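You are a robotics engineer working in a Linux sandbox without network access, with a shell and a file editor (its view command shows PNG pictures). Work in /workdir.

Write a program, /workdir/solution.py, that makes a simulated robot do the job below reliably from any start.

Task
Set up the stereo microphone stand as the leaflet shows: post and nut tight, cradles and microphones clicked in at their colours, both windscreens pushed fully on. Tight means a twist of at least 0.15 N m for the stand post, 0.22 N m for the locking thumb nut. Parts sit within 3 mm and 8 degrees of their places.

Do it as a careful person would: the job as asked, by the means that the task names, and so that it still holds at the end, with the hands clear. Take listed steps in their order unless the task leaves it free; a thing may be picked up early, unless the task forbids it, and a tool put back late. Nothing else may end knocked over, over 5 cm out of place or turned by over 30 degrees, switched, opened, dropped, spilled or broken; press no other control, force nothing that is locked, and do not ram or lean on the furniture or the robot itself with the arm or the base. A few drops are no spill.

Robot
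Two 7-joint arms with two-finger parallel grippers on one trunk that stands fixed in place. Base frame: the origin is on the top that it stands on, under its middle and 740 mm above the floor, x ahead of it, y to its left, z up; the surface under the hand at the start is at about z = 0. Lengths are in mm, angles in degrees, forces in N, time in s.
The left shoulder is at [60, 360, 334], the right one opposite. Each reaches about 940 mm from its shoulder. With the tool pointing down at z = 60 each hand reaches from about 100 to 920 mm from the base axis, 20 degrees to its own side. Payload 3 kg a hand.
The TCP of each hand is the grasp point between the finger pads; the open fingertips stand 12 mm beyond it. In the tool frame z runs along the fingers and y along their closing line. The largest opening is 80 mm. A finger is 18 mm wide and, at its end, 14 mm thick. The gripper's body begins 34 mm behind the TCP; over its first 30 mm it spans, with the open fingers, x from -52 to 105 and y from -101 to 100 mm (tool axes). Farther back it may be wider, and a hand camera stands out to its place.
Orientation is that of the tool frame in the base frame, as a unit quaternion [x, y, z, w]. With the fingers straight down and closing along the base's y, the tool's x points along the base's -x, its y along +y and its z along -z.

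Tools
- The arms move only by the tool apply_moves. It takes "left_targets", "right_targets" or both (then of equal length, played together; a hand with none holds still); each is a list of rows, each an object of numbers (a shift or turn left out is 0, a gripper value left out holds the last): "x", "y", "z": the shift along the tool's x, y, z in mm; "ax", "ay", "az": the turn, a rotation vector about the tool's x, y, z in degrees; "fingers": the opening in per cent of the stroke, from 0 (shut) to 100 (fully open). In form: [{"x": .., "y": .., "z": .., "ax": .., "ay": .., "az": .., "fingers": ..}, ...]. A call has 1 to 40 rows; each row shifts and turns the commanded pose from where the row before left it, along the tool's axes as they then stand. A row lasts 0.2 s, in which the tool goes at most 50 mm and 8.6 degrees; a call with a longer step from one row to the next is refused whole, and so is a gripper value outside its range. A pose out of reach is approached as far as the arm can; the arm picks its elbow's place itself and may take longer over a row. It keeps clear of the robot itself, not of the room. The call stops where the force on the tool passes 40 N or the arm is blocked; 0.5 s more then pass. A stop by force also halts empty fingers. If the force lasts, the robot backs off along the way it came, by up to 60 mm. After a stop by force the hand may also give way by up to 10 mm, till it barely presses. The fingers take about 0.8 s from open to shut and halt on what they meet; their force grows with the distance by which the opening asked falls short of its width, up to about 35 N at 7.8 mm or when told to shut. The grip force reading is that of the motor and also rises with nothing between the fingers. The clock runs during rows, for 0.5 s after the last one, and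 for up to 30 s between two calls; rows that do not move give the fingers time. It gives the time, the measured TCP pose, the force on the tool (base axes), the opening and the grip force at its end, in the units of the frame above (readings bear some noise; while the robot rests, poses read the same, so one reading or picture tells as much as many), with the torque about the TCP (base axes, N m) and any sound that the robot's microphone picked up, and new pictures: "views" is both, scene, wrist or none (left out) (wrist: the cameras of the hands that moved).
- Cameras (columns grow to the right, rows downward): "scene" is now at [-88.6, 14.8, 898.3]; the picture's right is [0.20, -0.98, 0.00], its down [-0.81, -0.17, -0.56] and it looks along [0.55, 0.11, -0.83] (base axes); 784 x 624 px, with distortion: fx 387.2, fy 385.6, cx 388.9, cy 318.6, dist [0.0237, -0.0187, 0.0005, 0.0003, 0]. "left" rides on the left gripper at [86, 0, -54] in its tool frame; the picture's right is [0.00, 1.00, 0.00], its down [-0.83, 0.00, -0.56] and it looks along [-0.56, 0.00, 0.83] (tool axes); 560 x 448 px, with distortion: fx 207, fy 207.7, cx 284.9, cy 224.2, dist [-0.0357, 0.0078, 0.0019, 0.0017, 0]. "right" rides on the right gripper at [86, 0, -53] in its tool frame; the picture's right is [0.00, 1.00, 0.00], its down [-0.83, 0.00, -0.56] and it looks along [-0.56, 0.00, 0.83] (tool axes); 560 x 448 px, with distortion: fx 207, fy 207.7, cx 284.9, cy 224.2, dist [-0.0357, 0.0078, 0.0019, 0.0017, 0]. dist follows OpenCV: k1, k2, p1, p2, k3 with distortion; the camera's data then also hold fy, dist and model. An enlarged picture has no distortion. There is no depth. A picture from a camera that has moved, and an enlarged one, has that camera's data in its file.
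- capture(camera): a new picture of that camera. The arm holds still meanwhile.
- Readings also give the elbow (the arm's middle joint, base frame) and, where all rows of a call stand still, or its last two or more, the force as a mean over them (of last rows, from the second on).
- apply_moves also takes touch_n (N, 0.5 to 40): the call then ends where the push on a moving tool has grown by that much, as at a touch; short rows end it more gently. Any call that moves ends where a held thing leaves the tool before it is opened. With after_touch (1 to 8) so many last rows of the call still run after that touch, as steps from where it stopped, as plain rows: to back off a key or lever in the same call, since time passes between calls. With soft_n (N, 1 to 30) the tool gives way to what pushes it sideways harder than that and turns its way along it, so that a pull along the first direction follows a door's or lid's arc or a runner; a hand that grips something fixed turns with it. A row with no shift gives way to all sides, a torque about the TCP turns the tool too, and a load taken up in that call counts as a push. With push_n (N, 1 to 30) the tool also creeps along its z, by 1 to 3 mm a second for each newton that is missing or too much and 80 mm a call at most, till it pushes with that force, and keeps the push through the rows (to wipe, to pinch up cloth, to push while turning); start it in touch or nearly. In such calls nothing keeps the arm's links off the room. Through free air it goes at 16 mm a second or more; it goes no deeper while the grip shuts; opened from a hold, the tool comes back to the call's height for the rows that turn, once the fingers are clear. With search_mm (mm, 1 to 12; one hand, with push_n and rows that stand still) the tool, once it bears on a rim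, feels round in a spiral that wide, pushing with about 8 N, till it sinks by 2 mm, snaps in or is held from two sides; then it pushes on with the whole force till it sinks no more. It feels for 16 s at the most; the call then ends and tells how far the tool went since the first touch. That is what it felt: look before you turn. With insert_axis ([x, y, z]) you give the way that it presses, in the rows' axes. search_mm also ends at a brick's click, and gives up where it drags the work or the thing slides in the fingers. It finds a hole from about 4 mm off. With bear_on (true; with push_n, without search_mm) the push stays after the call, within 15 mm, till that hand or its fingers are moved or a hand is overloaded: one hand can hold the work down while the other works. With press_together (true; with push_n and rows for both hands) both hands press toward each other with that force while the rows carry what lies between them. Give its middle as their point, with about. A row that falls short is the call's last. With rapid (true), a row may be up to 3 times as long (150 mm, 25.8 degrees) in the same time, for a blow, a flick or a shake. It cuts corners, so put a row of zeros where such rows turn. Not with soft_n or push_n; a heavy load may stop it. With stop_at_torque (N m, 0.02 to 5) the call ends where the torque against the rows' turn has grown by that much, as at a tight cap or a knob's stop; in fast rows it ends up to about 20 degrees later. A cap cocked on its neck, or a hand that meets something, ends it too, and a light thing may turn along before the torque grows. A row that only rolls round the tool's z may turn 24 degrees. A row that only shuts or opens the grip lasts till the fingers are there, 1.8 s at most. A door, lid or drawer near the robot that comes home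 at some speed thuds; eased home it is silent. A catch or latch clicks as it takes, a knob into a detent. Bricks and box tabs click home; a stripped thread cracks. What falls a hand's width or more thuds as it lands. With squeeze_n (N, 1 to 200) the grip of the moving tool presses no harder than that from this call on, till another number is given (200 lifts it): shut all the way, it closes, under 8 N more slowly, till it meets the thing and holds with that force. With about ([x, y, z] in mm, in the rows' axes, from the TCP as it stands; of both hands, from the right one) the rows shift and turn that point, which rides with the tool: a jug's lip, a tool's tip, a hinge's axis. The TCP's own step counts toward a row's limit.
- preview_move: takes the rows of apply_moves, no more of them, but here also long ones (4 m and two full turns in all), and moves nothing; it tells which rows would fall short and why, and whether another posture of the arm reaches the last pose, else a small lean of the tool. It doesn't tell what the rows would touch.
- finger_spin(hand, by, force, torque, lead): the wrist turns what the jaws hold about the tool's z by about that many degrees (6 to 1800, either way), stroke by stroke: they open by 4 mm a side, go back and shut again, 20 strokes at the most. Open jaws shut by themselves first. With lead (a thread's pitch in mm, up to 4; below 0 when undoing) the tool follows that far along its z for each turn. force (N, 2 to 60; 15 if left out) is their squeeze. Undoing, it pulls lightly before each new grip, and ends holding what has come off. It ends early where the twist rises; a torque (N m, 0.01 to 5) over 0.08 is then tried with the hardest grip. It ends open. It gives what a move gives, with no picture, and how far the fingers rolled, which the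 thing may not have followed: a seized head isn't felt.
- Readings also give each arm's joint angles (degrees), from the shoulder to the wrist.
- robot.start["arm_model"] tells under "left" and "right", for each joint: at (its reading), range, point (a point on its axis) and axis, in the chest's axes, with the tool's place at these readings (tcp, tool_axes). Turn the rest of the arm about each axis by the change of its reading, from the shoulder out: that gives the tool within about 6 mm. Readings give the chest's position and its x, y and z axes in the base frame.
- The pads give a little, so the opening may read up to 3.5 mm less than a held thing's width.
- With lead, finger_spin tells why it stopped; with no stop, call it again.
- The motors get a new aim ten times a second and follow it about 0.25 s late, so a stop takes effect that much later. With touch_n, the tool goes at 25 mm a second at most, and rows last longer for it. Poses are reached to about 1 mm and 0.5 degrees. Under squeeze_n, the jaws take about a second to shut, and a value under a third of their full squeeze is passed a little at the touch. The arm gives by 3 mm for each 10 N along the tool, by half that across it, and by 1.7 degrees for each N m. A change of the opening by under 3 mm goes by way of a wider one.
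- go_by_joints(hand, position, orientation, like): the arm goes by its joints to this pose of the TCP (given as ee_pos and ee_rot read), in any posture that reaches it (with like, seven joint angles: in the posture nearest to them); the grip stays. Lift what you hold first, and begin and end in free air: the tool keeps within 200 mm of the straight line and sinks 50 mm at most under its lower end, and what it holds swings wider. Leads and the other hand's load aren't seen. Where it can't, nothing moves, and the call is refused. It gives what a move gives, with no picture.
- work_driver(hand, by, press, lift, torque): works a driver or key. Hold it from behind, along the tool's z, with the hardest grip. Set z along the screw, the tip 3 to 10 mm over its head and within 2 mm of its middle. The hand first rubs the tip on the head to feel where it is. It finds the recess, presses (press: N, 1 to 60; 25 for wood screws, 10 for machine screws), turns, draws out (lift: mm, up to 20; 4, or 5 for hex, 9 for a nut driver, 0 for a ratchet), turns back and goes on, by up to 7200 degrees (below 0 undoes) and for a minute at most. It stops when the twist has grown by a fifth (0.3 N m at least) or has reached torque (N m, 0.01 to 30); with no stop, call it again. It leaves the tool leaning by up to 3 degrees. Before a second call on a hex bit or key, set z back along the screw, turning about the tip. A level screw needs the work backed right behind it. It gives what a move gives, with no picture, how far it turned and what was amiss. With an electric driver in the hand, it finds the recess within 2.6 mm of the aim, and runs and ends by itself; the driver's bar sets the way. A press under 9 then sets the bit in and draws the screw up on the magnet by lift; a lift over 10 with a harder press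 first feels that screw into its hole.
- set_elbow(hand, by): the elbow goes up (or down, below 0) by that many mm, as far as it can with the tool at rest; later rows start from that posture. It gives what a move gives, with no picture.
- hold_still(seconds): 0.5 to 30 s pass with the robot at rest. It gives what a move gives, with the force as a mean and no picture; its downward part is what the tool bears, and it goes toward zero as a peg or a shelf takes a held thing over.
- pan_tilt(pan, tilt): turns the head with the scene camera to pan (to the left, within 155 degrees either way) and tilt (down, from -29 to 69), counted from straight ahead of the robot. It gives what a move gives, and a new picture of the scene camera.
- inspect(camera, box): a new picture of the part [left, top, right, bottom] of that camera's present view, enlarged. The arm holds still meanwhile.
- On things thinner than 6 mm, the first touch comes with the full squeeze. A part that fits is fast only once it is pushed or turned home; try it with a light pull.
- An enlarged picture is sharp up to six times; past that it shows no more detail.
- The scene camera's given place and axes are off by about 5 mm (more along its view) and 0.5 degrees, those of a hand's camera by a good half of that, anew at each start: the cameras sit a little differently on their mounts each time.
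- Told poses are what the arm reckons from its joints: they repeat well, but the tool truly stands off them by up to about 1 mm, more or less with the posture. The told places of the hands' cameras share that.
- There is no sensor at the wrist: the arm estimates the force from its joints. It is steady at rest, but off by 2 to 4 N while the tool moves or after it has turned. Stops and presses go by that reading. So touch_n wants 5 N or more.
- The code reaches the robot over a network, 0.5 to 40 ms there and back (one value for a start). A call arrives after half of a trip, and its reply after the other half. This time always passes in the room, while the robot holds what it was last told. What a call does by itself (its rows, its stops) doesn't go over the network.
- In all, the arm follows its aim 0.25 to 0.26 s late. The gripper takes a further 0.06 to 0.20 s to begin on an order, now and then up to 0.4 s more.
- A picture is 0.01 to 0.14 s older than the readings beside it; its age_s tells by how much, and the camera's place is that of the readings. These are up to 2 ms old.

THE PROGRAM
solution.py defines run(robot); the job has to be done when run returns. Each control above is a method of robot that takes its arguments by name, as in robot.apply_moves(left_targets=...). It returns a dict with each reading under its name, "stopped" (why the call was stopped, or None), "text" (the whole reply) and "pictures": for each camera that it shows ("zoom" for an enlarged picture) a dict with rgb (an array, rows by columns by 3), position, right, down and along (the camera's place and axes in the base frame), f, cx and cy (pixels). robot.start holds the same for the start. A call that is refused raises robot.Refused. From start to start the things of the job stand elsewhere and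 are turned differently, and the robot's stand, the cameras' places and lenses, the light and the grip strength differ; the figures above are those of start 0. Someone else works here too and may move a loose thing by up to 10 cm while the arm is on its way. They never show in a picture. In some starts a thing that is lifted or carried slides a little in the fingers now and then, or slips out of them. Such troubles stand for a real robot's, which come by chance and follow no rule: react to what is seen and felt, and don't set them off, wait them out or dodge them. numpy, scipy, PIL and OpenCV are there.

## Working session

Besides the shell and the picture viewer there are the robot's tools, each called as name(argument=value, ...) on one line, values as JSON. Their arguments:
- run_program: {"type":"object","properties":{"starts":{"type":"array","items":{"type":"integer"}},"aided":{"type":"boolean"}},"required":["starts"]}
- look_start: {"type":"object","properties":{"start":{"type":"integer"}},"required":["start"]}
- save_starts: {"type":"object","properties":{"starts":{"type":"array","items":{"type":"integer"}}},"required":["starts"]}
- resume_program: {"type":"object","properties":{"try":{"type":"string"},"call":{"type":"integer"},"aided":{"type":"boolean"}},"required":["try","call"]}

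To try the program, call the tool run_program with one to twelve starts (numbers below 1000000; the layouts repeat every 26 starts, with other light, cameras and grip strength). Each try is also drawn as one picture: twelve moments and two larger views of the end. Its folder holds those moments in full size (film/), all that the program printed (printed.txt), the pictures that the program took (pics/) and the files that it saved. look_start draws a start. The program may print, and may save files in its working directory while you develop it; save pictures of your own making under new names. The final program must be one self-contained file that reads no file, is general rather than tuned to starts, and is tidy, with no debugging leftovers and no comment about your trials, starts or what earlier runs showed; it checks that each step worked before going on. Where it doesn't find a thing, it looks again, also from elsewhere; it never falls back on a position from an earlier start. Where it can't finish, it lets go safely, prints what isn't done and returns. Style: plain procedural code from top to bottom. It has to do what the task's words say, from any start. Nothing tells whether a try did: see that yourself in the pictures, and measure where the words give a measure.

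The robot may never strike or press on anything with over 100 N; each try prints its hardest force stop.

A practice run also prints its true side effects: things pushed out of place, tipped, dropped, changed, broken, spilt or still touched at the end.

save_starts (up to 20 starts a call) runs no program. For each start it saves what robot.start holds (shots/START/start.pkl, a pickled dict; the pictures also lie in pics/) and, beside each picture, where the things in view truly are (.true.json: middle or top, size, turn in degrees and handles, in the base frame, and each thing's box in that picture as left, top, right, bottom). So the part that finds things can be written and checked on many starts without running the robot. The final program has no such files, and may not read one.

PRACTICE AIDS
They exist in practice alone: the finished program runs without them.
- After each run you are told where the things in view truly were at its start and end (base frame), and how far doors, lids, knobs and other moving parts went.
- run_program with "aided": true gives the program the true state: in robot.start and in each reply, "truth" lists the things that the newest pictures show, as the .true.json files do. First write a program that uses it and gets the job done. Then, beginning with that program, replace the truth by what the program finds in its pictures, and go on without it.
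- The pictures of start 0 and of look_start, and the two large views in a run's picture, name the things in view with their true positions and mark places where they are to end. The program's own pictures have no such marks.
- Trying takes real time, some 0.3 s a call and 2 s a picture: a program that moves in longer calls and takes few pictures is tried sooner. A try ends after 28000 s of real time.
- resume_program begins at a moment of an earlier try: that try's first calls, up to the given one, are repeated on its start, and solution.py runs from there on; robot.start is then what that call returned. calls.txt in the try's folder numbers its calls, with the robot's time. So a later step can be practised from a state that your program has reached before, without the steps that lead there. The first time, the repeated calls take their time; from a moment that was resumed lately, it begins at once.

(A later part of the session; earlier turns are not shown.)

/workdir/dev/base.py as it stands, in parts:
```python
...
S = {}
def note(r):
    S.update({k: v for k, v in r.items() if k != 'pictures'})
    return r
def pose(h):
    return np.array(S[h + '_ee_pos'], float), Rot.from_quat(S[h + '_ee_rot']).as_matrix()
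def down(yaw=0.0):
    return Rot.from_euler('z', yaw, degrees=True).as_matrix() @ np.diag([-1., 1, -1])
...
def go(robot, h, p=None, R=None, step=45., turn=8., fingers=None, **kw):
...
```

run_program(starts=[0], aided=true)

```text
start 0: the program ran to its end; ended at 15 s after 11 calls; force stops 0; side effects: stereo pair leaflet is still touched; picture: runs/004_start0/film.png
truly, at the start (base frame, mm): microphone stand foot middle [527.0, 70.0, 30.0], turned -155.0 degrees; damping ring middle [387.0, -8.0, 14.0], turned -93.0 degrees; stereo bar middle [398.0, 300.0, 31.0], turned 90.0 degrees; foam windscreen middle [414.0, -217.0, 32.0], turned 90.0 degrees; foam windscreen middle [414.0, -157.0, 32.0], turned 90.0 degrees; stand post middle [393.0, -90.0, 71.0], turned 90.0 degrees; locking thumb nut middle [588.0, 387.0, 17.0], turned 102.0 degrees; microphone cradle middle [486.0, 442.0, 28.0], turned -60.0 degrees; white banded microphone middle [527.0, -137.0, 24.0], turned -145.0 degrees; microphone cradle middle [490.0, 374.0, 28.0], turned -38.0 degrees; red banded microphone middle [540.0, -214.0, 31.0], turned 90.0 degrees; microphone caddy middle [483.0, -150.0, 19.0], turned 90.0 degrees; bar rest middle [398.0, 300.0, 15.0], turned 90.0 degrees; microphone project board middle [503.0, 70.0, 5.0], turned 90.0 degrees; green patch plug middle [371.0, -371.0, 7.0], turned 71.0 degrees; green patch plug middle [371.0, -419.0, 7.0], turned -71.0 degrees
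truly, at the end (base frame, mm): microphone stand foot middle [527.0, 70.0, 30.0], turned -155.0 degrees; damping ring middle [387.0, -8.0, 14.0], turned -93.0 degrees; stereo bar middle [398.0, 300.0, 31.0], turned 90.0 degrees; foam windscreen middle [414.0, -217.0, 32.0], turned 90.0 degrees; foam windscreen middle [414.0, -157.0, 32.0], turned 90.0 degrees; stand post middle [393.0, -90.0, 71.0], turned 90.0 degrees; locking thumb nut middle [588.0, 387.0, 17.0], turned 102.0 degrees; microphone cradle middle [486.0, 442.0, 28.0], turned -60.0 degrees; white banded microphone middle [527.0, -137.0, 24.0], turned -145.0 degrees; microphone cradle middle [490.0, 374.0, 28.0], turned -38.0 degrees; red banded microphone middle [540.0, -214.0, 31.0], turned 90.0 degrees; microphone project board middle [503.0, 70.0, 5.0], turned 90.0 degrees; green patch plug middle [371.0, -371.0, 7.0], turned 71.0 degrees; green patch plug middle [371.0, -419.0, 7.0], turned -71.0 degrees; microphone caddy middle [483.0, -150.0, 19.0], turned 90.0 degrees; bar rest middle [398.0, 300.0, 15.0], turned 90.0 degrees
ft hand): the arm was blocked (upper arm on something outside); the commanded pose is now the measured one
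clock: 13.8
left_ee_pos: [501.7, 142.7, 318.1]
left_ee_rot: [0.952, -0.306, 0.004, -0.009]
left_contact_force: [-1.3, -1.7, -1.8]
left_moment: [0.31, -0.08, -0.17]
left_gripper_width: 80.0
left_grasp_force: 0.0
left_joint angles: [-81.0, -97.0, 61.8, 123.4, 79.4, 116.3, 119.1]
left_elbow: [82.2, 33.9, 334.0]
left hand out of reach, approached as far as the arm can: row 8 (row 8: joint 2, 7 at its end (1 is at the shoulder); short by 6.0 mm and 5.0 degrees)
right_ee_pos: [520.4, -349.8, 299.7]
right_ee_rot: [0.0, 1.0, 0.0, 0.0]
right_contact_force: [-1.8, -1.5, -0.1]
right_moment: [0.03, -0.05, 0.08]
right_gripper_width: 80.0
right_grasp_force: 0.1
right_joint angles: [8.8, -12.8, -7.4, 137.8, -2.0, 54.9, 2.8]
right_elbow: [70.9, -368.8, 660.0]
left joints allow a turn about the tool's z of: [360.0, 0.0]
the left upper arm leant on something, up to 9 N
chest position: [0.1, -0.0, 333.9]
chest axes: [[1.0, 0.0, 0.0], [0.0, 1.0, 0.0], [0.0, 0.0, 1.0]]
head pan, tilt: [11.8, 56.1]
stops so far: 1
stopped in row 9 (left hand): the arm was blocked (upper arm on something outside); the commanded pose is now the measured one
clock: 14.6
left_ee_pos: [500.6, 142.2, 318.3]
left_ee_rot: [0.952, -0.306, 0.0, -0.006]
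left_contact_force: [-2.7, -2.7, 0.4]
left_moment: [0.36, -0.22, -0.11]
left_gripper_width: 80.0
left_grasp_force: 0.0
left_joint angles: [-82.1, -98.6, 60.8, 123.1, 80.4, 118.5, 118.7]
left_elbow: [87.9, 35.0, 326.1]
left hand out of reach, approached as far as the arm can: row 1 (row 1: joint 2, 7 at its end (1 is at the shoulder); short by 27.0 mm and 7.0 degrees)
right_ee_pos: [520.2, -349.8, 299.8]
right_ee_rot: [0.0, 1.0, 0.0, 0.0]
right_contact_force: [-1.4, -1.3, -0.1]
right_moment: [-0.01, 0.0, 0.13]
right_gripper_width: 80.0
right_grasp_force: 0.0
right_joint angles: [8.8, -12.8, -7.4, 137.8, -2.0, 54.9, 2.8]
right_elbow: [70.9, -368.8, 660.0]
left joints allow a turn about the tool's z of: [360.0, 0.0]
the left upper arm leant on something, up to 6 N
chest position: [0.1, -0.0, 333.9]
chest axes: [[1.0, 0.0, 0.0], [0.0, 1.0, 0.0], [0.0, 0.0, 1.0]]
head pan, tilt: [11.8, 56.1]
stops so far: 1
{'position': array([570. ,  91. , 371.3]), 'right': array([-0.5841, -0.8116, -0.0128]), 'down': array([-0.6743,  0.4763,  0.5644]), 'along': array([-0.452 ,  0.3383, -0.8254]), 'f': 306.3, 'cx': 289.4, 'cy': 269.6, 'age_s': 0.051, 'rgb': (445, 560, 3)}
```

```bash
cd /workdir && ls -R runs/004_start0; cat runs/004_start0/calls.txt; head -c 1500 runs/004_start0/printed.txt; grep -n -i -A3 "preview\|zoom\|enlarg" runs/004_start0/printed.txt | cut -c1-900 | head -30
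```

```text
runs/004_start0:
calls.txt
film
film.png
pics
printed.txt
solution.py

runs/004_start0/film:
00_0s.png
01_0s.png
02_5s.png
03_5s.png
04_5s.png
05_11s.png
06_11s.png
07_15s.png
08_15s.png
09_15s.png
10_15s.png
11_15s.png

runs/004_start0/pics:
000_left.json
000_left.png
000_right.json
000_right.png
000_scene.json
000_scene.png
001_zoom.json
001_zoom.png
002_zoom.json
002_zoom.png
003_zoom.json
003_zoom.png
012_left.json
012_left.png
012_scene.json
012_scene.png
013_zoom.json
013_zoom.png
1 0.1 s inspect
2 0.1 s inspect
3 0.1 s inspect
4 2.4 s apply_moves
5 5.4 s apply_moves
6 5.4 s preview_move
7 8.3 s apply_moves
8 11.2 s apply_moves
9 13.8 s apply_moves
10 14.6 s apply_moves
11 14.6 s inspect
dict_keys(['stopped', 'text', 'clock', 'left_ee_pos', 'left_ee_rot', 'left_contact_force', 'left_moment', 'left_gripper_width', 'left_grasp_force', 'left_joint angles', 'left_elbow', 'right_ee_pos', 'right_ee_rot', 'right_contact_force', 'right_moment', 'right_gripper_width', 'right_grasp_force', 'right_joint angles', 'right_elbow', 'chest position', 'chest axes', 'head pan, tilt', 'truth', 'pictures', 'arm_model'])
[{'name': 'microphone stand foot', 'centre': [527.0, 70.0, 30.0], 'size': [140.0, 140.0, 42.0], 'yaw': -155.0, 'tilt': 0, 'foot_top_z': [9.0, 51.0]}, {'name': 'damping ring', 'centre': [387.0, -8.0, 14.0], 'size': [32.0, 32.0, 9.0], 'yaw': -93.0, 'tilt': 0, 'foot_top_z': [9.0, 18.0]}, {'name': 'stereo bar', 'centre': [398.0, 300.0, 31.0], 'size': [200.0, 28.0, 20.0], 'yaw': 90.0, 'tilt': 0, 'foot_top_z': [21.0, 41.0]}, {'name': 'foam windscreen', 'centre': [414.0, -217.0, 32.0], 'size': [36.0, 36.0, 48.0], 'yaw': 90.0, 'tilt': 90, 'foot_top_z': [12.0, 52.0]}, {'name': 'foam windscreen', 'centre': [414.0, -157.0, 32.0], 'size': [36.0, 36.0, 48.0], 'yaw': 90.0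, 'tilt': 90, 'foot_top_z': [12.0, 52.0]}, {'name': 'stand post', 'centre': [393.0, -90.0, 71.0], 'size': [23.0, 23.0, 114.0], 'yaw': 90.0, 'tilt': 0, 'foot_top_z': [14.0, 128.0]}, {'name': 'locking thumb nut', 'centre': [588.0, 387.0, 17.0], 'size': [32.0, 32.0, 16.0], 'yaw': 102.0, 'tilt': 0, 'foot_top_z': [9.0, 25.0]}, {'name': 'microphone cradle', 'centre': [486.0, 442.0, 28.0], 'size': [27.0, 32.0, 38.0], 
```

View /workdir/runs/004_start0/film.png

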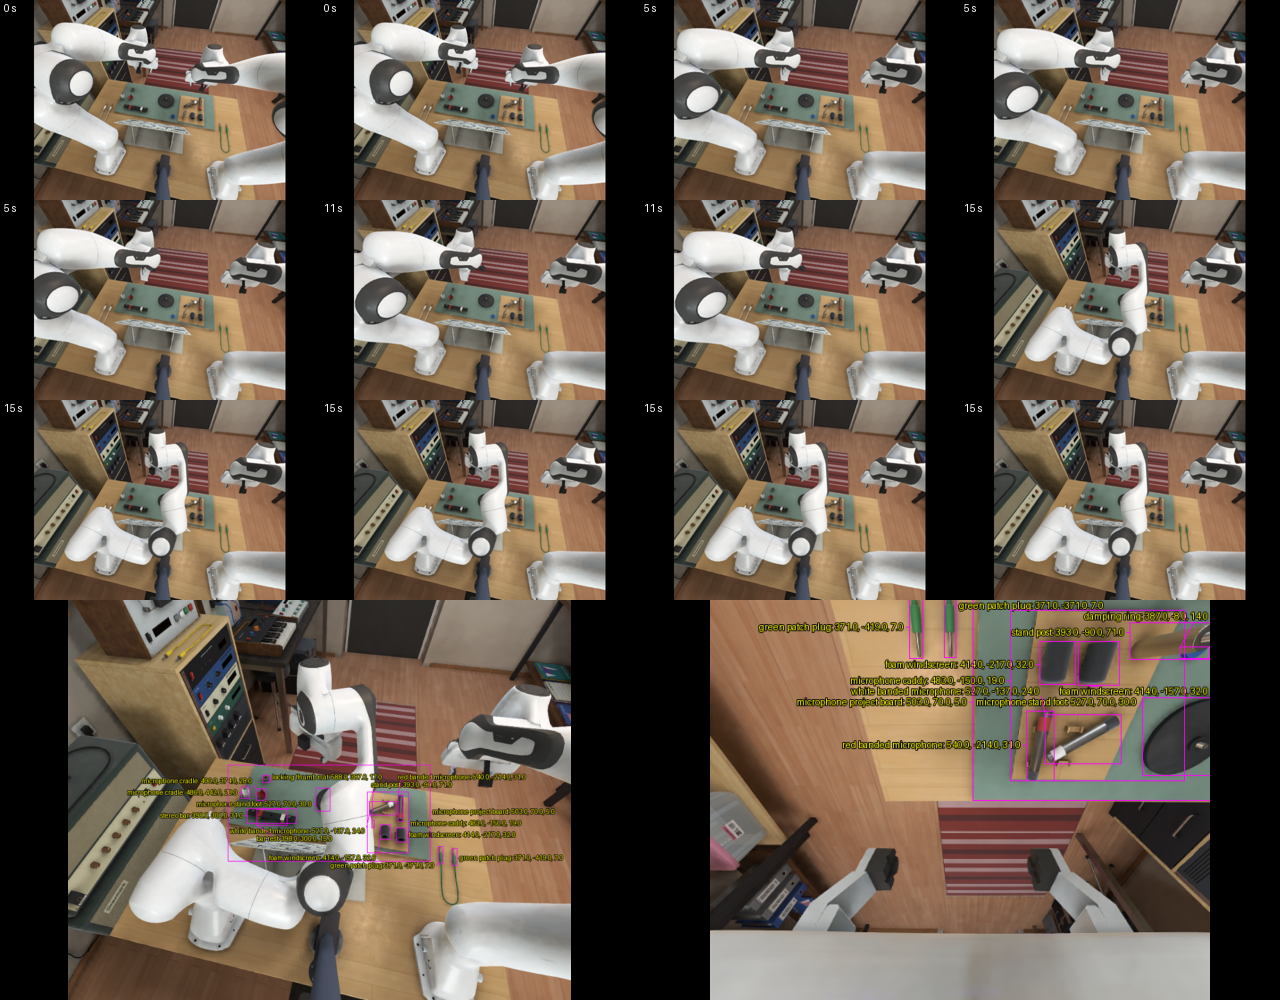

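```bash
cd /workdir && cat dev/base.py > solution.py; cat >> solution.py <<'E'
def run(robot):
    note(robot.start)
    r=go(robot,'right',[520,-350,300])
    go(robot,'left',[500,200,320],down(-90))
    go(robot,'left',[500,100,320],down(-179))
    R=Rot.from_euler('y',25,degrees=True).as_matrix()@down(-179)
    r=go(robot,'left',[370,80,260],R,views='wrist')
    print(S['text'])
    r=robot.inspect(camera='left', box=[80,0,480,320])
    for b in ([100,30,290,180],[270,30,460,180],[100,150,290,300],[270,150,460,300]):
        robot.inspect(camera='left', box=b)
E
python3 -c "
import cv2,numpy as np
a=[cv2.imread(f'runs/004_start0/pics/00{i}_zoom.png') for i in (1,2,3)]
print([x.shape for x in a])
a[0]=cv2.rotate(a[0],cv2.ROTATE_180)
H=max(x.shape[0] for x in a)
a=[np.pad(x,((0,H-x.shape[0]),(0,0),(0,0))) for x in a]
cv2.imwrite('m0.png',np.hstack(a[1:]))
"; cat runs/004_start0/pics/002_zoom.json
```

```text
[(630, 784, 3), (630, 784, 3), (630, 784, 3)]
{"position": [-88.6, 14.9, 898.3], "right": [0.2043, -0.9789, 0.0], "down": [-0.8124, -0.1696, -0.5579], "along": [0.5462, 0.114, -0.8299], "f": 2699.3, "cx": 906.1, "cy": 375.2, "age_s": 0.047}
```

View /workdir/m0.png

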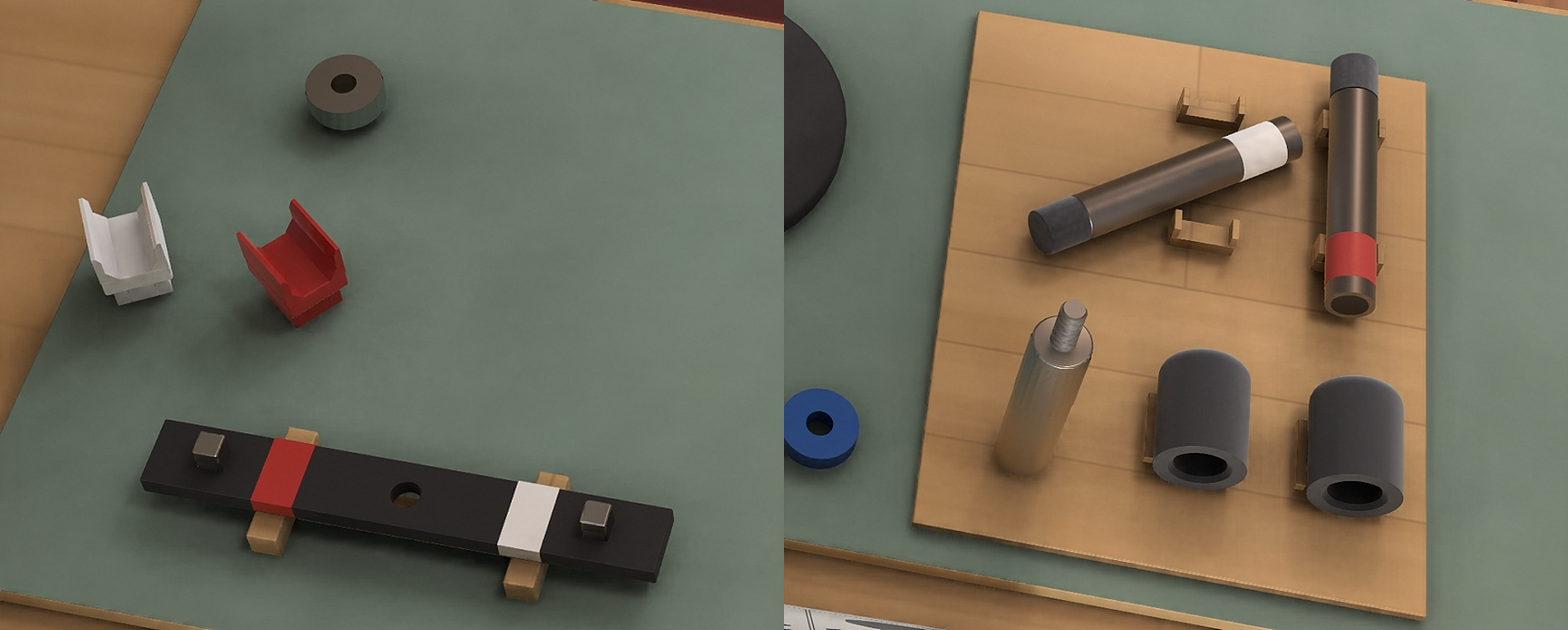

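run_program(starts=[0], aided=true)

```text
start 0: the program ran to its end; ended at 9 s after 9 calls; force stops 0; side effects: none; picture: runs/005_start0/film.png
truly, at the start (base frame, mm): microphone stand foot middle [527.0, 70.0, 30.0], turned -155.0 degrees; damping ring middle [387.0, -8.0, 14.0], turned -93.0 degrees; stereo bar middle [398.0, 300.0, 31.0], turned 90.0 degrees; foam windscreen middle [414.0, -217.0, 32.0], turned 90.0 degrees; foam windscreen middle [414.0, -157.0, 32.0], turned 90.0 degrees; stand post middle [393.0, -90.0, 71.0], turned 90.0 degrees; locking thumb nut middle [588.0, 387.0, 17.0], turned 102.0 degrees; microphone cradle middle [486.0, 442.0, 28.0], turned -60.0 degrees; white banded microphone middle [527.0, -137.0, 24.0], turned -145.0 degrees; microphone cradle middle [490.0, 374.0, 28.0], turned -38.0 degrees; red banded microphone middle [540.0, -214.0, 31.0], turned 90.0 degrees; microphone caddy middle [483.0, -150.0, 19.0], turned 90.0 degrees; bar rest middle [398.0, 300.0, 15.0], turned 90.0 degrees; microphone project board middle [503.0, 70.0, 5.0], turned 90.0 degrees; green patch plug middle [371.0, -371.0, 7.0], turned 71.0 degrees; green patch plug middle [371.0, -419.0, 7.0], turned -71.0 degrees
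truly, at the end (base frame, mm): microphone stand foot middle [527.0, 70.0, 30.0], turned -155.0 degrees; damping ring middle [387.0, -8.0, 14.0], turned -93.0 degrees; stereo bar middle [398.0, 300.0, 31.0], turned 90.0 degrees; foam windscreen middle [414.0, -217.0, 32.0], turned 90.0 degrees; foam windscreen middle [414.0, -157.0, 32.0], turned 90.0 degrees; stand post middle [393.0, -90.0, 71.0], turned 90.0 degrees; locking thumb nut middle [588.0, 387.0, 17.0], turned 102.0 degrees; microphone cradle middle [486.0, 442.0, 28.0], turned -60.0 degrees; white banded microphone middle [527.0, -137.0, 24.0], turned -145.0 degrees; microphone cradle middle [490.0, 374.0, 28.0], turned -38.0 degrees; red banded microphone middle [540.0, -214.0, 31.0], turned 90.0 degrees; microphone stand leaflet middle [212.0, 103.0, 133.0], turned 92.0 degrees; microphone project board middle [503.0, 70.0, 5.0], turned 90.0 degrees; bar rest middle [398.0, 300.0, 15.0], turned 90.0 degrees; green patch plug middle [371.0, -371.0, 7.0], turned 71.0 degrees; green patch plug middle [371.0, -419.0, 7.0], turned -71.0 degrees
clock: 9.0
left_ee_pos: [370.1, 79.5, 259.5]
left_ee_rot: [0.977, 0.01, -0.215, -0.002]
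left_contact_force: [2.8, 2.9, 1.8]
left_moment: [-0.31, 0.32, 0.24]
left_gripper_width: 80.0
left_grasp_force: 0.1
left_joint angles: [31.1, -5.2, 4.9, 134.1, 15.5, 72.3, -150.4]
left_elbow: [101.8, 327.0, 655.8]
right_ee_pos: [519.6, -350.3, 299.8]
right_ee_rot: [0.0, 1.0, 0.0, 0.0]
right_contact_force: [-2.1, -1.3, 0.2]
right_moment: [0.04, -0.15, 0.01]
right_gripper_width: 80.0
right_grasp_force: 0.1
right_joint angles: [8.8, -12.9, -7.4, 138.0, -2.0, 54.9, 2.8]
right_elbow: [70.1, -368.9, 660.0]
left joints allow a turn about the tool's z of: [60.0, -270.0]
chest position: [0.1, -0.0, 333.9]
chest axes: [[1.0, 0.0, 0.0], [0.0, 1.0, 0.0], [0.0, 0.0, 1.0]]
head pan, tilt: [11.8, 56.1]
```

```bash
cd /workdir && ls runs/005_start0/pics; cat > mont.py <<'E'
import sys,cv2,numpy as np
# usage: mont.py out cols scale [rot] files...
out,cols,sc=sys.argv[1],int(sys.argv[2]),float(sys.argv[3]); fs=sys.argv[4:]
rot=fs[0]=='rot'
if rot: fs=fs[1:]
a=[]
for f in fs:
    x=cv2.imread(f)
    if rot: x=cv2.rotate(x,cv2.ROTATE_180)
    x=cv2.resize(x,None,fx=sc,fy=sc,interpolation=cv2.INTER_AREA if sc<1 else cv2.INTER_CUBIC)
    cv2.putText(x,'/'.join(f.replace('/pics','').split('/')[-2:])[:-4],(3,14),0,0.45,(0,255,255),1); a.append(x)
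H=max(x.shape[0] for x in a);W=max(x.shape[1] for x in a)
a=[np.pad(x,((0,H-x.shape[0]),(0,W-x.shape[1]),(0,0))) for x in a]
while len(a)%cols: a.append(a[0]*0)
cv2.imwrite(out,np.vstack([np.hstack(a[i:i+cols]) for i in range(0,len(a),cols)]))
E
python3 mont.py m0.png 3 1 rot runs/005_start0/pics/00[1-9]*.png runs/005_start0/pics/01*.png
```

```text
000_left.json
000_left.png
000_right.json
000_right.png
000_scene.json
000_scene.png
005_left.json
005_left.png
006_zoom.json
006_zoom.png
007_zoom.json
007_zoom.png
008_zoom.json
008_zoom.png
009_zoom.json
009_zoom.png
010_zoom.json
010_zoom.png
```

View /workdir/m0.png

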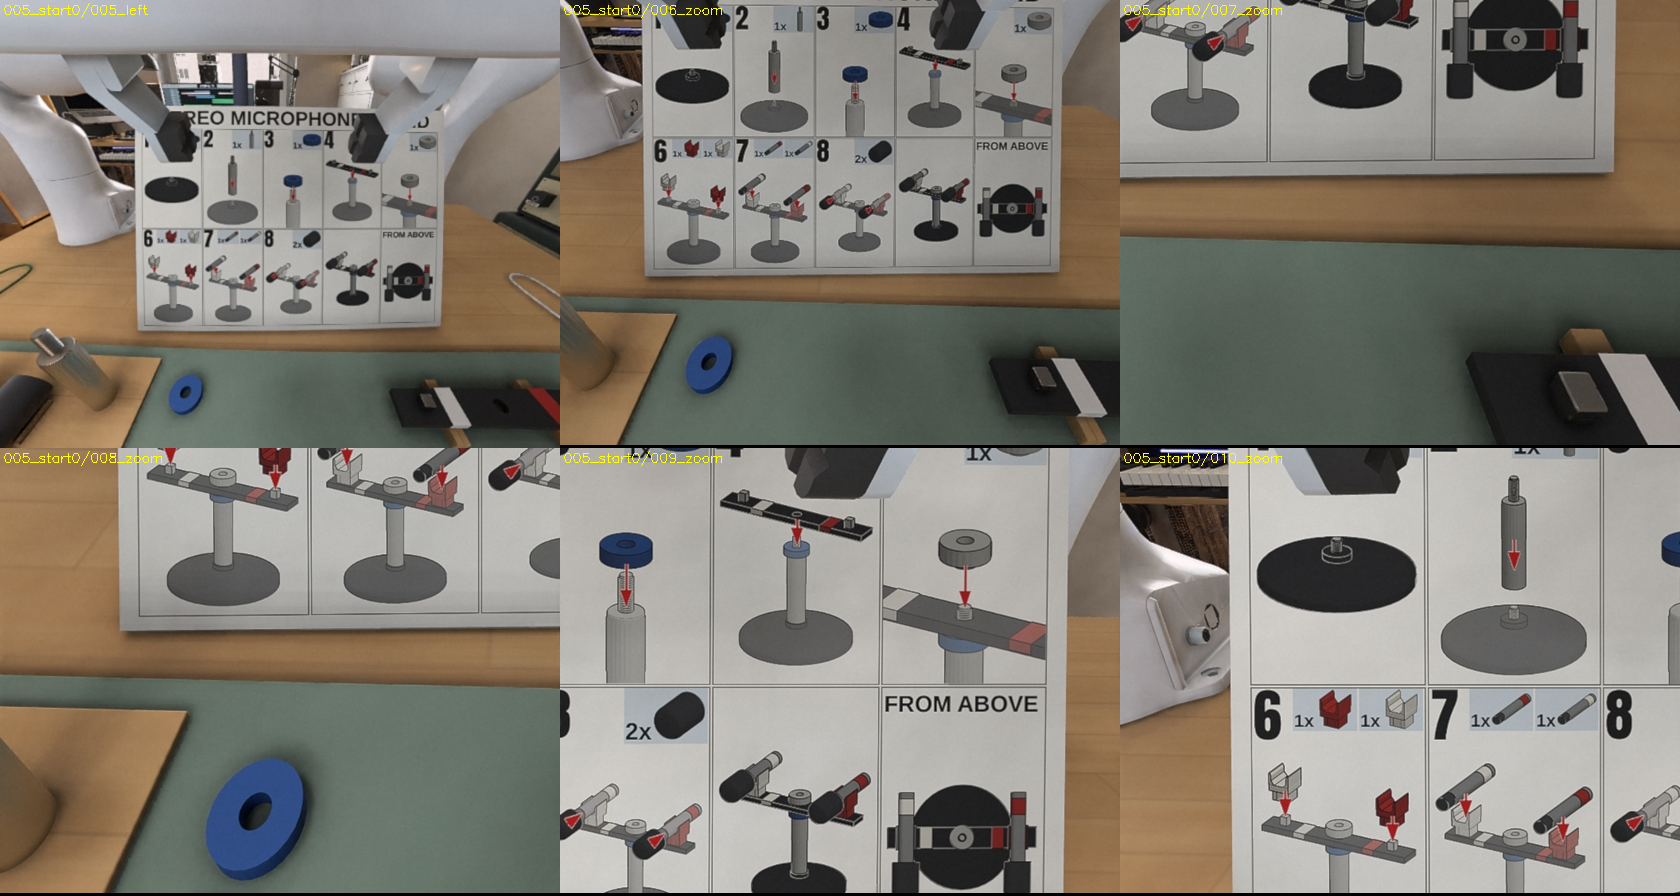

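```bash
cd /workdir && cat >> dev/base.py <<'E'
def project(c, P):
    d = np.atleast_2d(np.asarray(P, float)) - c['position']
    z = d @ c['along']; x = d @ c['right'] / z; y = d @ c['down'] / z
    if 'dist' in c:
        k1, k2, p1, p2, k3 = c['dist']; r2 = x * x + y * y
        g = 1 + r2 * (k1 + r2 * (k2 + r2 * k3))
        x, y = x * g + 2 * p1 * x * y + p2 * (r2 + 2 * x * x), y * g + p1 * (r2 + 2 * y * y) + 2 * p2 * x * y
    return np.stack([c['cx'] + c['f'] * x, c['cy'] + c.get('fy', c['f']) * y], -1)
def zoom_at(robot, cam, c, P, half):
    u = project(c, P)[0]; z = (np.array(P) - c['position']) @ c['along']
    H, W = c['rgb'].shape[:2]
    hh = max(half * c['f'] / z, H / 12); hw = hh * W / H
    u = np.clip(u, [hw, hh], [W - hw, H - hh])
    return robot.inspect(camera=cam, box=[int(u[0] - hw), int(u[1] - hh), int(u[0] + hw), int(u[1] + hh)])['pictures']['zoom']
E
cat dev/base.py > solution.py; cat >> solution.py <<'E'
def run(robot):
    note(robot.start)
    for cx in (151,208,267,327,388):
        robot.inspect(camera='left', box=[cx-55,168-44,cx+55,168+44])
    robot.inspect(camera='left', box=[151-40,168-32,151+40,168+32])
E
```

```text
(no output)
```

resume_program(try="005_start0", call=4)

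```text
start 0: the program ran to its end; ended at 9 s after 6 calls; force stops 0; side effects: none; picture: runs/006_start0/film.png
truly, at the start (base frame, mm): microphone stand foot middle [527.0, 70.0, 30.0], turned -155.0 degrees; damping ring middle [387.0, -8.0, 14.0], turned -93.0 degrees; stereo bar middle [398.0, 300.0, 31.0], turned 90.0 degrees; foam windscreen middle [414.0, -217.0, 32.0], turned 90.0 degrees; foam windscreen middle [414.0, -157.0, 32.0], turned 90.0 degrees; stand post middle [393.0, -90.0, 71.0], turned 90.0 degrees; locking thumb nut middle [588.0, 387.0, 17.0], turned 102.0 degrees; microphone cradle middle [486.0, 442.0, 28.0], turned -60.0 degrees; white banded microphone middle [527.0, -137.0, 24.0], turned -145.0 degrees; microphone cradle middle [490.0, 374.0, 28.0], turned -38.0 degrees; red banded microphone middle [540.0, -214.0, 31.0], turned 90.0 degrees; microphone caddy middle [483.0, -150.0, 19.0], turned 90.0 degrees; bar rest middle [398.0, 300.0, 15.0], turned 90.0 degrees; microphone project board middle [503.0, 70.0, 5.0], turned 90.0 degrees; green patch plug middle [371.0, -371.0, 7.0], turned 71.0 degrees; green patch plug middle [371.0, -419.0, 7.0], turned -71.0 degrees
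truly, at the end (base frame, mm): microphone stand foot middle [527.0, 70.0, 30.0], turned -155.0 degrees; damping ring middle [387.0, -8.0, 14.0], turned -93.0 degrees; stereo bar middle [398.0, 300.0, 31.0], turned 90.0 degrees; foam windscreen middle [414.0, -217.0, 32.0], turned 90.0 degrees; foam windscreen middle [414.0, -157.0, 32.0], turned 90.0 degrees; stand post middle [393.0, -90.0, 71.0], turned 90.0 degrees; locking thumb nut middle [588.0, 387.0, 17.0], turned 102.0 degrees; microphone cradle middle [486.0, 442.0, 28.0], turned -60.0 degrees; white banded microphone middle [527.0, -137.0, 24.0], turned -145.0 degrees; microphone cradle middle [490.0, 374.0, 28.0], turned -38.0 degrees; red banded microphone middle [540.0, -214.0, 31.0], turned 90.0 degrees; microphone stand leaflet middle [212.0, 103.0, 133.0], turned 92.0 degrees; microphone project board middle [503.0, 70.0, 5.0], turned 90.0 degrees; bar rest middle [398.0, 300.0, 15.0], turned 90.0 degrees; green patch plug middle [371.0, -371.0, 7.0], turned 71.0 degrees; green patch plug middle [371.0, -419.0, 7.0], turned -71.0 degrees
```

```bash
cd /workdir && ls runs/006_start0/pics; python3 mont.py m0.png 3 1 rot runs/006_start0/pics/*zoom.png
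```

```text
005_left.json
005_left.png
006_zoom.json
006_zoom.png
007_zoom.json
007_zoom.png
008_zoom.json
008_zoom.png
009_zoom.json
009_zoom.png
010_zoom.json
010_zoom.png
011_zoom.json
011_zoom.png
```

View /workdir/m0.png

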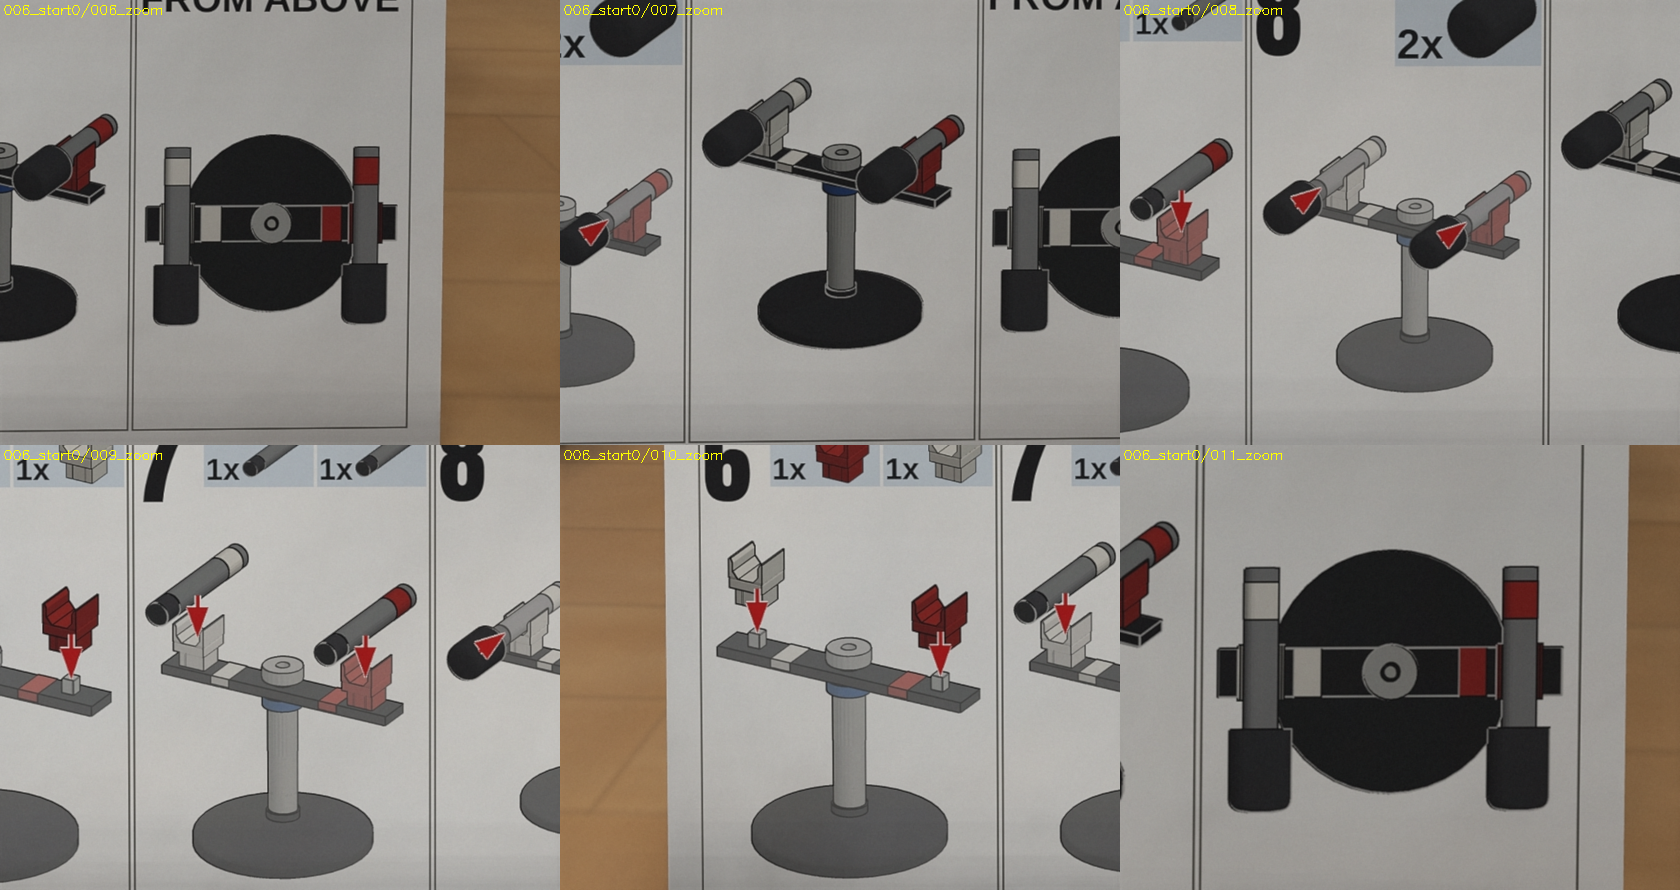

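```bash
cd /workdir && cat >> dev/base.py <<'E'
def tilt(yaw, pitch=0.0):
    return down(yaw) @ Rot.from_euler('y', pitch, degrees=True).as_matrix()
def look(robot, h, P, R, dist, half, off=(0,0,0)):
    P=np.array(P,float)
    cam=np.array([86,0,-54.]); d=np.array([-0.35,0,0.937])
    p=P-R@(cam+d*dist)
    c=go(robot,h,p,R,views='wrist')['pictures'][h]
    return zoom_at(robot,h,c,P,half)
def brief(r, h):
    extra=[l for l in r['text'].split('\n') if not l.startswith(('clock','left_','right_','chest','head pan','left joints','right joints'))]
    print(f"t={r['clock']} {h} p={r[h+'_ee_pos']} F={r[h+'_contact_force']} M={r[h+'_moment']} w={r[h+'_gripper_width']} g={r[h+'_grasp_force']}", extra)
E
cat dev/base.py > solution.py; cat >> solution.py <<'E'
def run(robot):
    note(robot.start)
    go(robot,'right',[520,-350,300])
    look(robot,'left',[490,374,30],tilt(-38,-30),170,30)
    look(robot,'left',[490,374,30],tilt(-128,-30),170,30)
    look(robot,'left',[490,374,30],tilt(-38,20),170,30)
    look(robot,'left',[588,387,17],tilt(0,-30),170,30)
    go(robot,'left',[500,200,200],down(-90))
    look(robot,'left',[527,70,35],tilt(-90,-30),170,30)
    look(robot,'left',[527,70,25],tilt(-90,-30),170,75)
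    go(robot,'left',[500,200,200],down(-150))
    look(robot,'left',[398,375,35],tilt(-170,-10),170,30)
    look(robot,'left',[398,300,35],tilt(-170,10),170,30)
    go(robot,'left',[500,300,300],down(-90))
    look(robot,'right',[393,-90,110],tilt(90,-30),170,30)
    go(robot,'right',[500,-200,250],down(0))
    look(robot,'right',[414,-217,32],tilt(0,-10),250,40)
    look(robot,'right',[540,-214,31],tilt(90,20),200,60)
    go(robot,'right',[520,-150,200],down(0))
    go(robot,'left',[520,200,300],tilt(-90,-70),views='both')
    go(robot,'right',[520,-150,200],down(90))
    robot.capture(camera='left')
    go(robot,'right',fingers=0)
    robot.capture(camera='left')
    robot.inspect(camera='right',box=[200,230,370,366])
E
```

```text
(no output)
```

run_program(starts=[0], aided=true)

```text
start 0: the program ran to its end; ended at 48 s after 34 calls; force stops 0; side effects: none; picture: runs/007_start0/film.png
truly, at the start (base frame, mm): microphone stand foot middle [527.0, 70.0, 30.0], turned -155.0 degrees; damping ring middle [387.0, -8.0, 14.0], turned -93.0 degrees; stereo bar middle [398.0, 300.0, 31.0], turned 90.0 degrees; foam windscreen middle [414.0, -217.0, 32.0], turned 90.0 degrees; foam windscreen middle [414.0, -157.0, 32.0], turned 90.0 degrees; stand post middle [393.0, -90.0, 71.0], turned 90.0 degrees; locking thumb nut middle [588.0, 387.0, 17.0], turned 102.0 degrees; microphone cradle middle [486.0, 442.0, 28.0], turned -60.0 degrees; white banded microphone middle [527.0, -137.0, 24.0], turned -145.0 degrees; microphone cradle middle [490.0, 374.0, 28.0], turned -38.0 degrees; red banded microphone middle [540.0, -214.0, 31.0], turned 90.0 degrees; microphone caddy middle [483.0, -150.0, 19.0], turned 90.0 degrees; bar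 rest middle [398.0, 300.0, 15.0], turned 90.0 degrees; microphone project board middle [503.0, 70.0, 5.0], turned 90.0 degrees; green patch plug middle [371.0, -371.0, 7.0], turned 71.0 degrees; green patch plug middle [371.0, -419.0, 7.0], turned -71.0 degrees
truly, at the end (base frame, mm): microphone stand foot middle [527.0, 70.0, 30.0], turned -155.0 degrees; damping ring middle [387.0, -8.0, 14.0], turned -93.0 degrees; stereo bar middle [398.0, 300.0, 31.0], turned 90.0 degrees; foam windscreen middle [414.0, -217.0, 32.0], turned 90.0 degrees; foam windscreen middle [414.0, -157.0, 32.0], turned 90.0 degrees; stand post middle [393.0, -90.0, 71.0], turned 90.0 degrees; locking thumb nut middle [588.0, 387.0, 17.0], turned 102.0 degrees; microphone cradle middle [486.0, 442.0, 28.0], turned -60.0 degrees; white banded microphone middle [527.0, -137.0, 24.0], turned -145.0 degrees; microphone cradle middle [490.0, 374.0, 28.0], turned -38.0 degrees; red banded microphone middle [540.0, -214.0, 31.0], turned 90.0 degrees; microphone caddy middle [483.0, -150.0, 19.0], turned 90.0 degrees; microphone project board middle [503.0, 70.0, 5.0], turned 90.0 degrees; bar rest middle [398.0, 300.0, 15.0], turned 90.0 degrees; green patch plug middle [371.0, -371.0, 7.0], turned 71.0 degrees; green patch plug middle [371.0, -419.0, 7.0], turned -71.0 degrees
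```

```bash
cd /workdir; ls runs/007_start0/pics | grep png | tr '\n' ' '; python3 mont.py m0.png 4 0.85 rot runs/007_start0/pics/*zoom.png
```

```text
000_left.png 000_right.png 000_scene.png 002_left.png 003_zoom.png 004_left.png 006_zoom.png 007_left.png 008_zoom.png 009_left.png 011_zoom.png 013_left.png 014_zoom.png 015_left.png 017_zoom.png 019_left.png 020_zoom.png 021_left.png 023_zoom.png 025_right.png 027_zoom.png 029_right.png 030_zoom.png 031_right.png 033_zoom.png 035_left.png 035_scene.png 037_left.png 039_left.png 040_zoom.png 
```

View /workdir/m0.png

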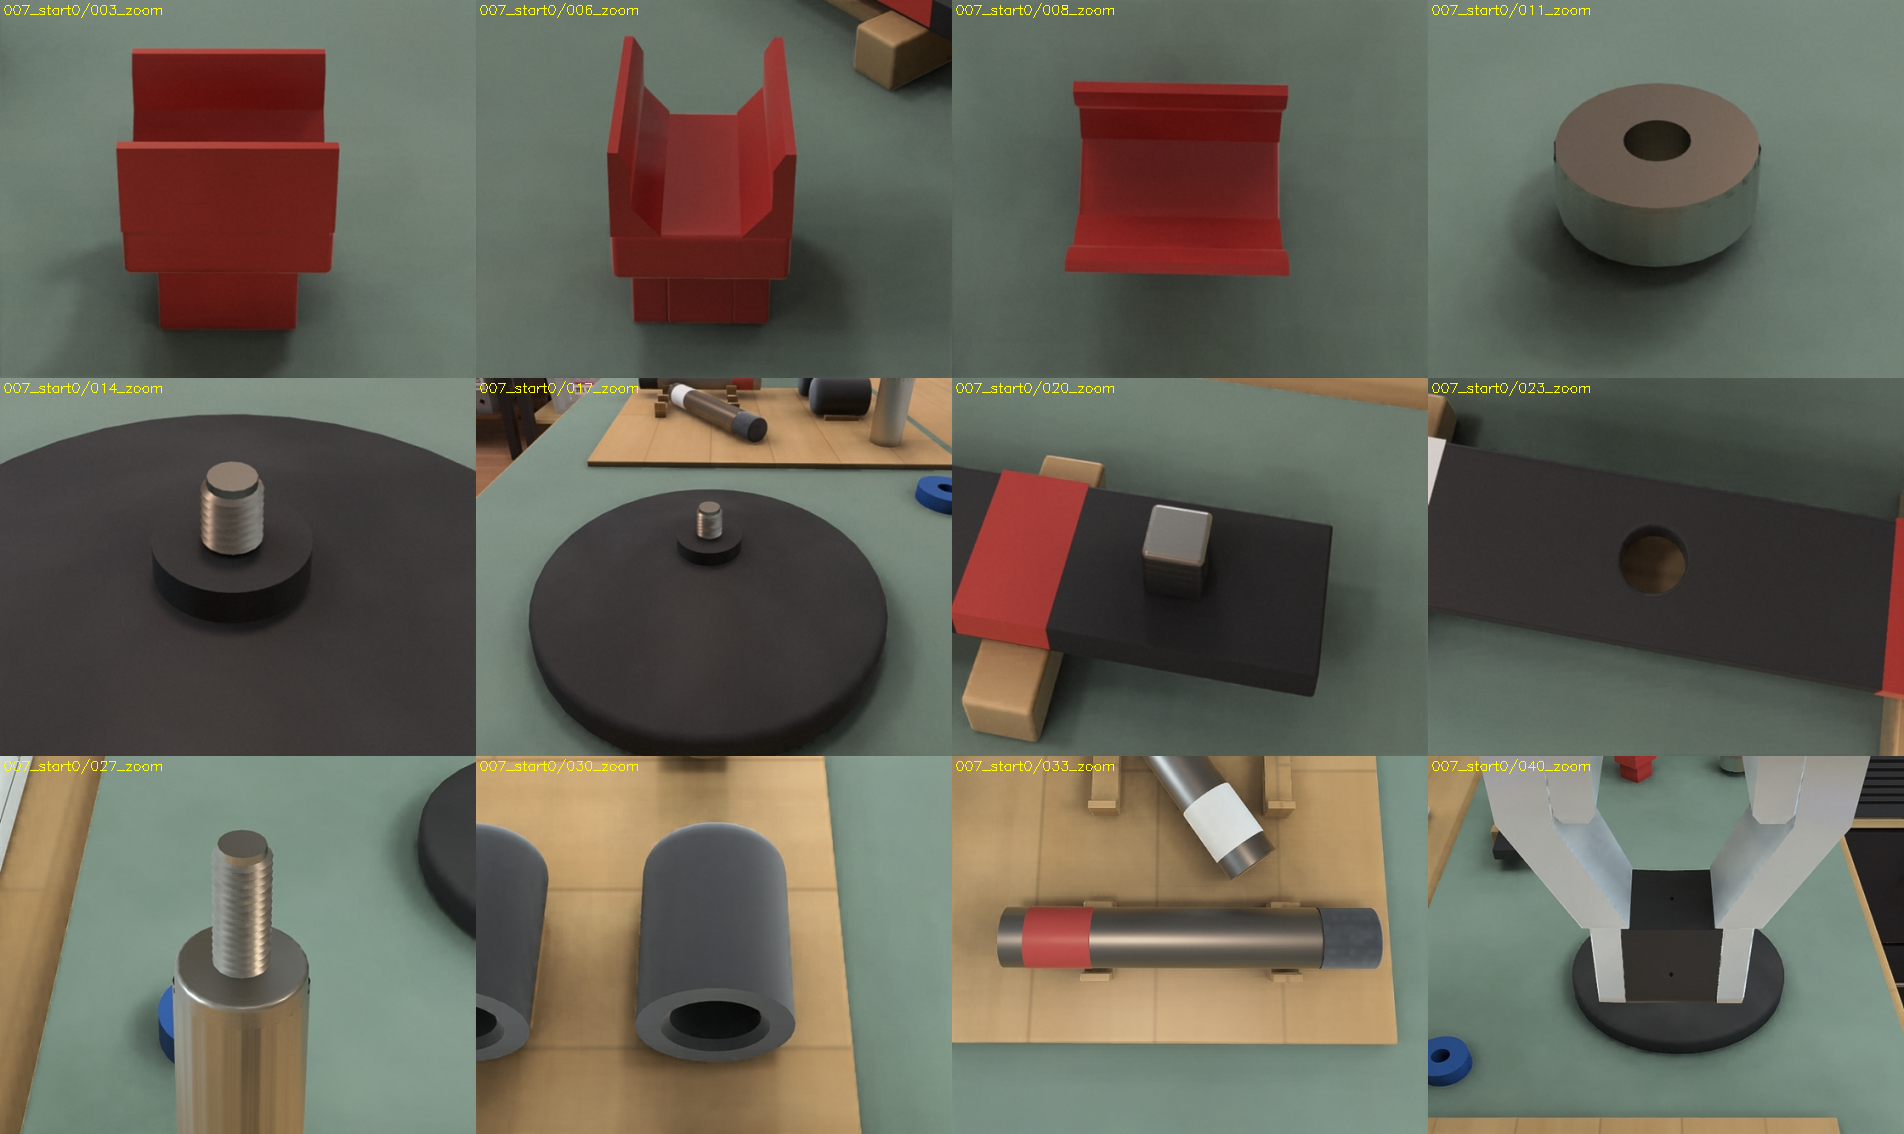

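```bash
cd /workdir && P=runs/007_start0/pics; python3 mont.py m0.png 3 1 rot $P/035_left.png $P/037_left.png $P/029_right.png
```

```text
(no output)
```

View /workdir/m0.png

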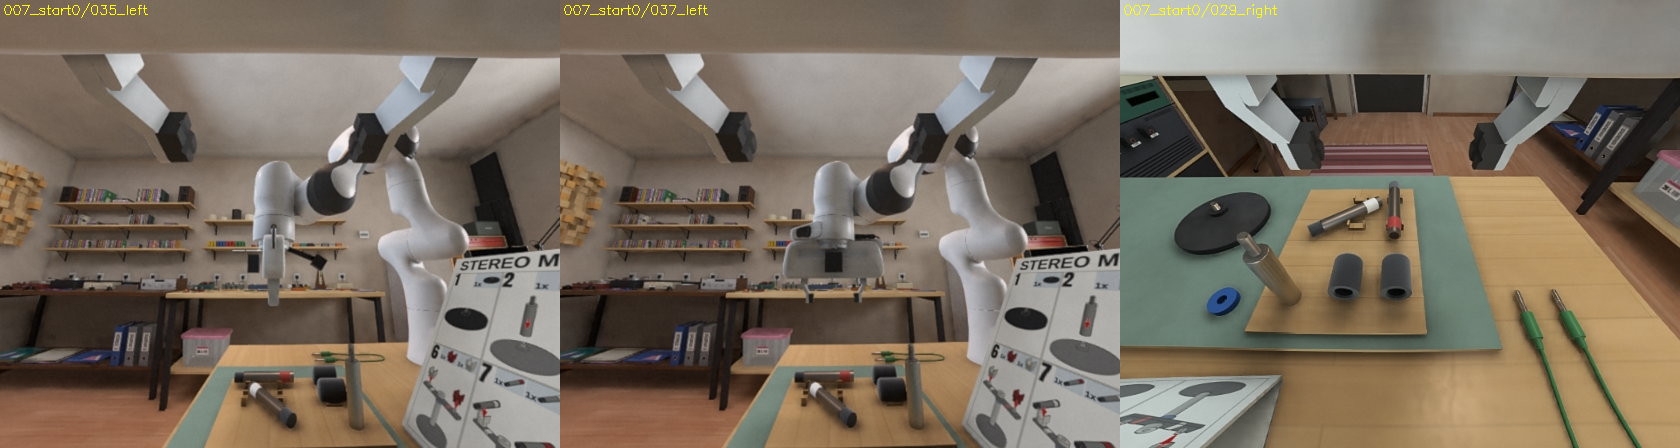

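```bash
cd /workdir && cat dev/base.py > solution.py; cat >> solution.py <<'E'
def run(robot):
    note(robot.start)
    foot=[t for t in robot.start['truth'] if t['name']=='microphone stand foot'][0]['centre']
    P=np.array([foot[0],foot[1],51.])
    data=[]
    go(robot,'left',[520,400,300]);go(robot,'right',[520,-400,300])
    for h,s in (('right',1),('left',-1)):
        for yaw,pitch,roll,d in [(0,0,0,(0,0,130)),(0,0,0,(0,0,30)),(-45,0,0,(0,0,30)),(45,0,0,(0,0,30)),(90,0,0,(0,0,30)),(135,0,0,(0,0,30)),(180,0,0,(0,0,30)),(180,0,0,(0,0,130)),(90,0,0,(0,0,130)),
                                 (90,0,0,(60,0,90)),(90,0,0,(-40,0,130)),(90,-30,0,(0,0,70)),(90,30,0,(0,0,70)),(0,0,25,(0,0,110)),(0,0,-25,(0,0,110)),(0,25,0,(0,0,80))]:
            R=tilt(s*yaw,pitch)@Rot.from_euler('x',roll,degrees=True).as_matrix()
            p=P+[d[0],d[1],0]-R[:,2]*(d[2]+25)
            c=go(robot,h,p,R,views='wrist')['pictures'][h]
            z=zoom_at(robot,h,c,P,10)
            data.append((h,'stud',pose(h),z,c))
        p,R=pose(h)
        for y in (-45,45):
            data.append((h,'finger',pose(h),zoom_at(robot,h,c,p+R@[0,y,0],10),c))
        go(robot,h,[520,-s*400,300],down(0))
    go(robot,'right',[560,-150,250],down(0))
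    c=go(robot,'left',[560,300,380],tilt(-90,-70),views='wrist')['pictures']['left']
    data.append(('left','hand',pose('right'),zoom_at(robot,'left',c,[540,-150,310],110),c))
    data.append(('left','hand',pose('right'),zoom_at(robot,'left',c,[480,-150,400],220),c))
    go(robot,'right',[560,-150,250],down(90))
    data.append(('left','hand',pose('right'),zoom_at(robot,'left',c,[560,-150,310],110),c))
    data.append(('left','hand',pose('right'),zoom_at(robot,'left',c,[560,-150,270],50),c))
    pickle.dump((P,data),open('cal.pkl','wb'))
E
```

```text
(no output)
```

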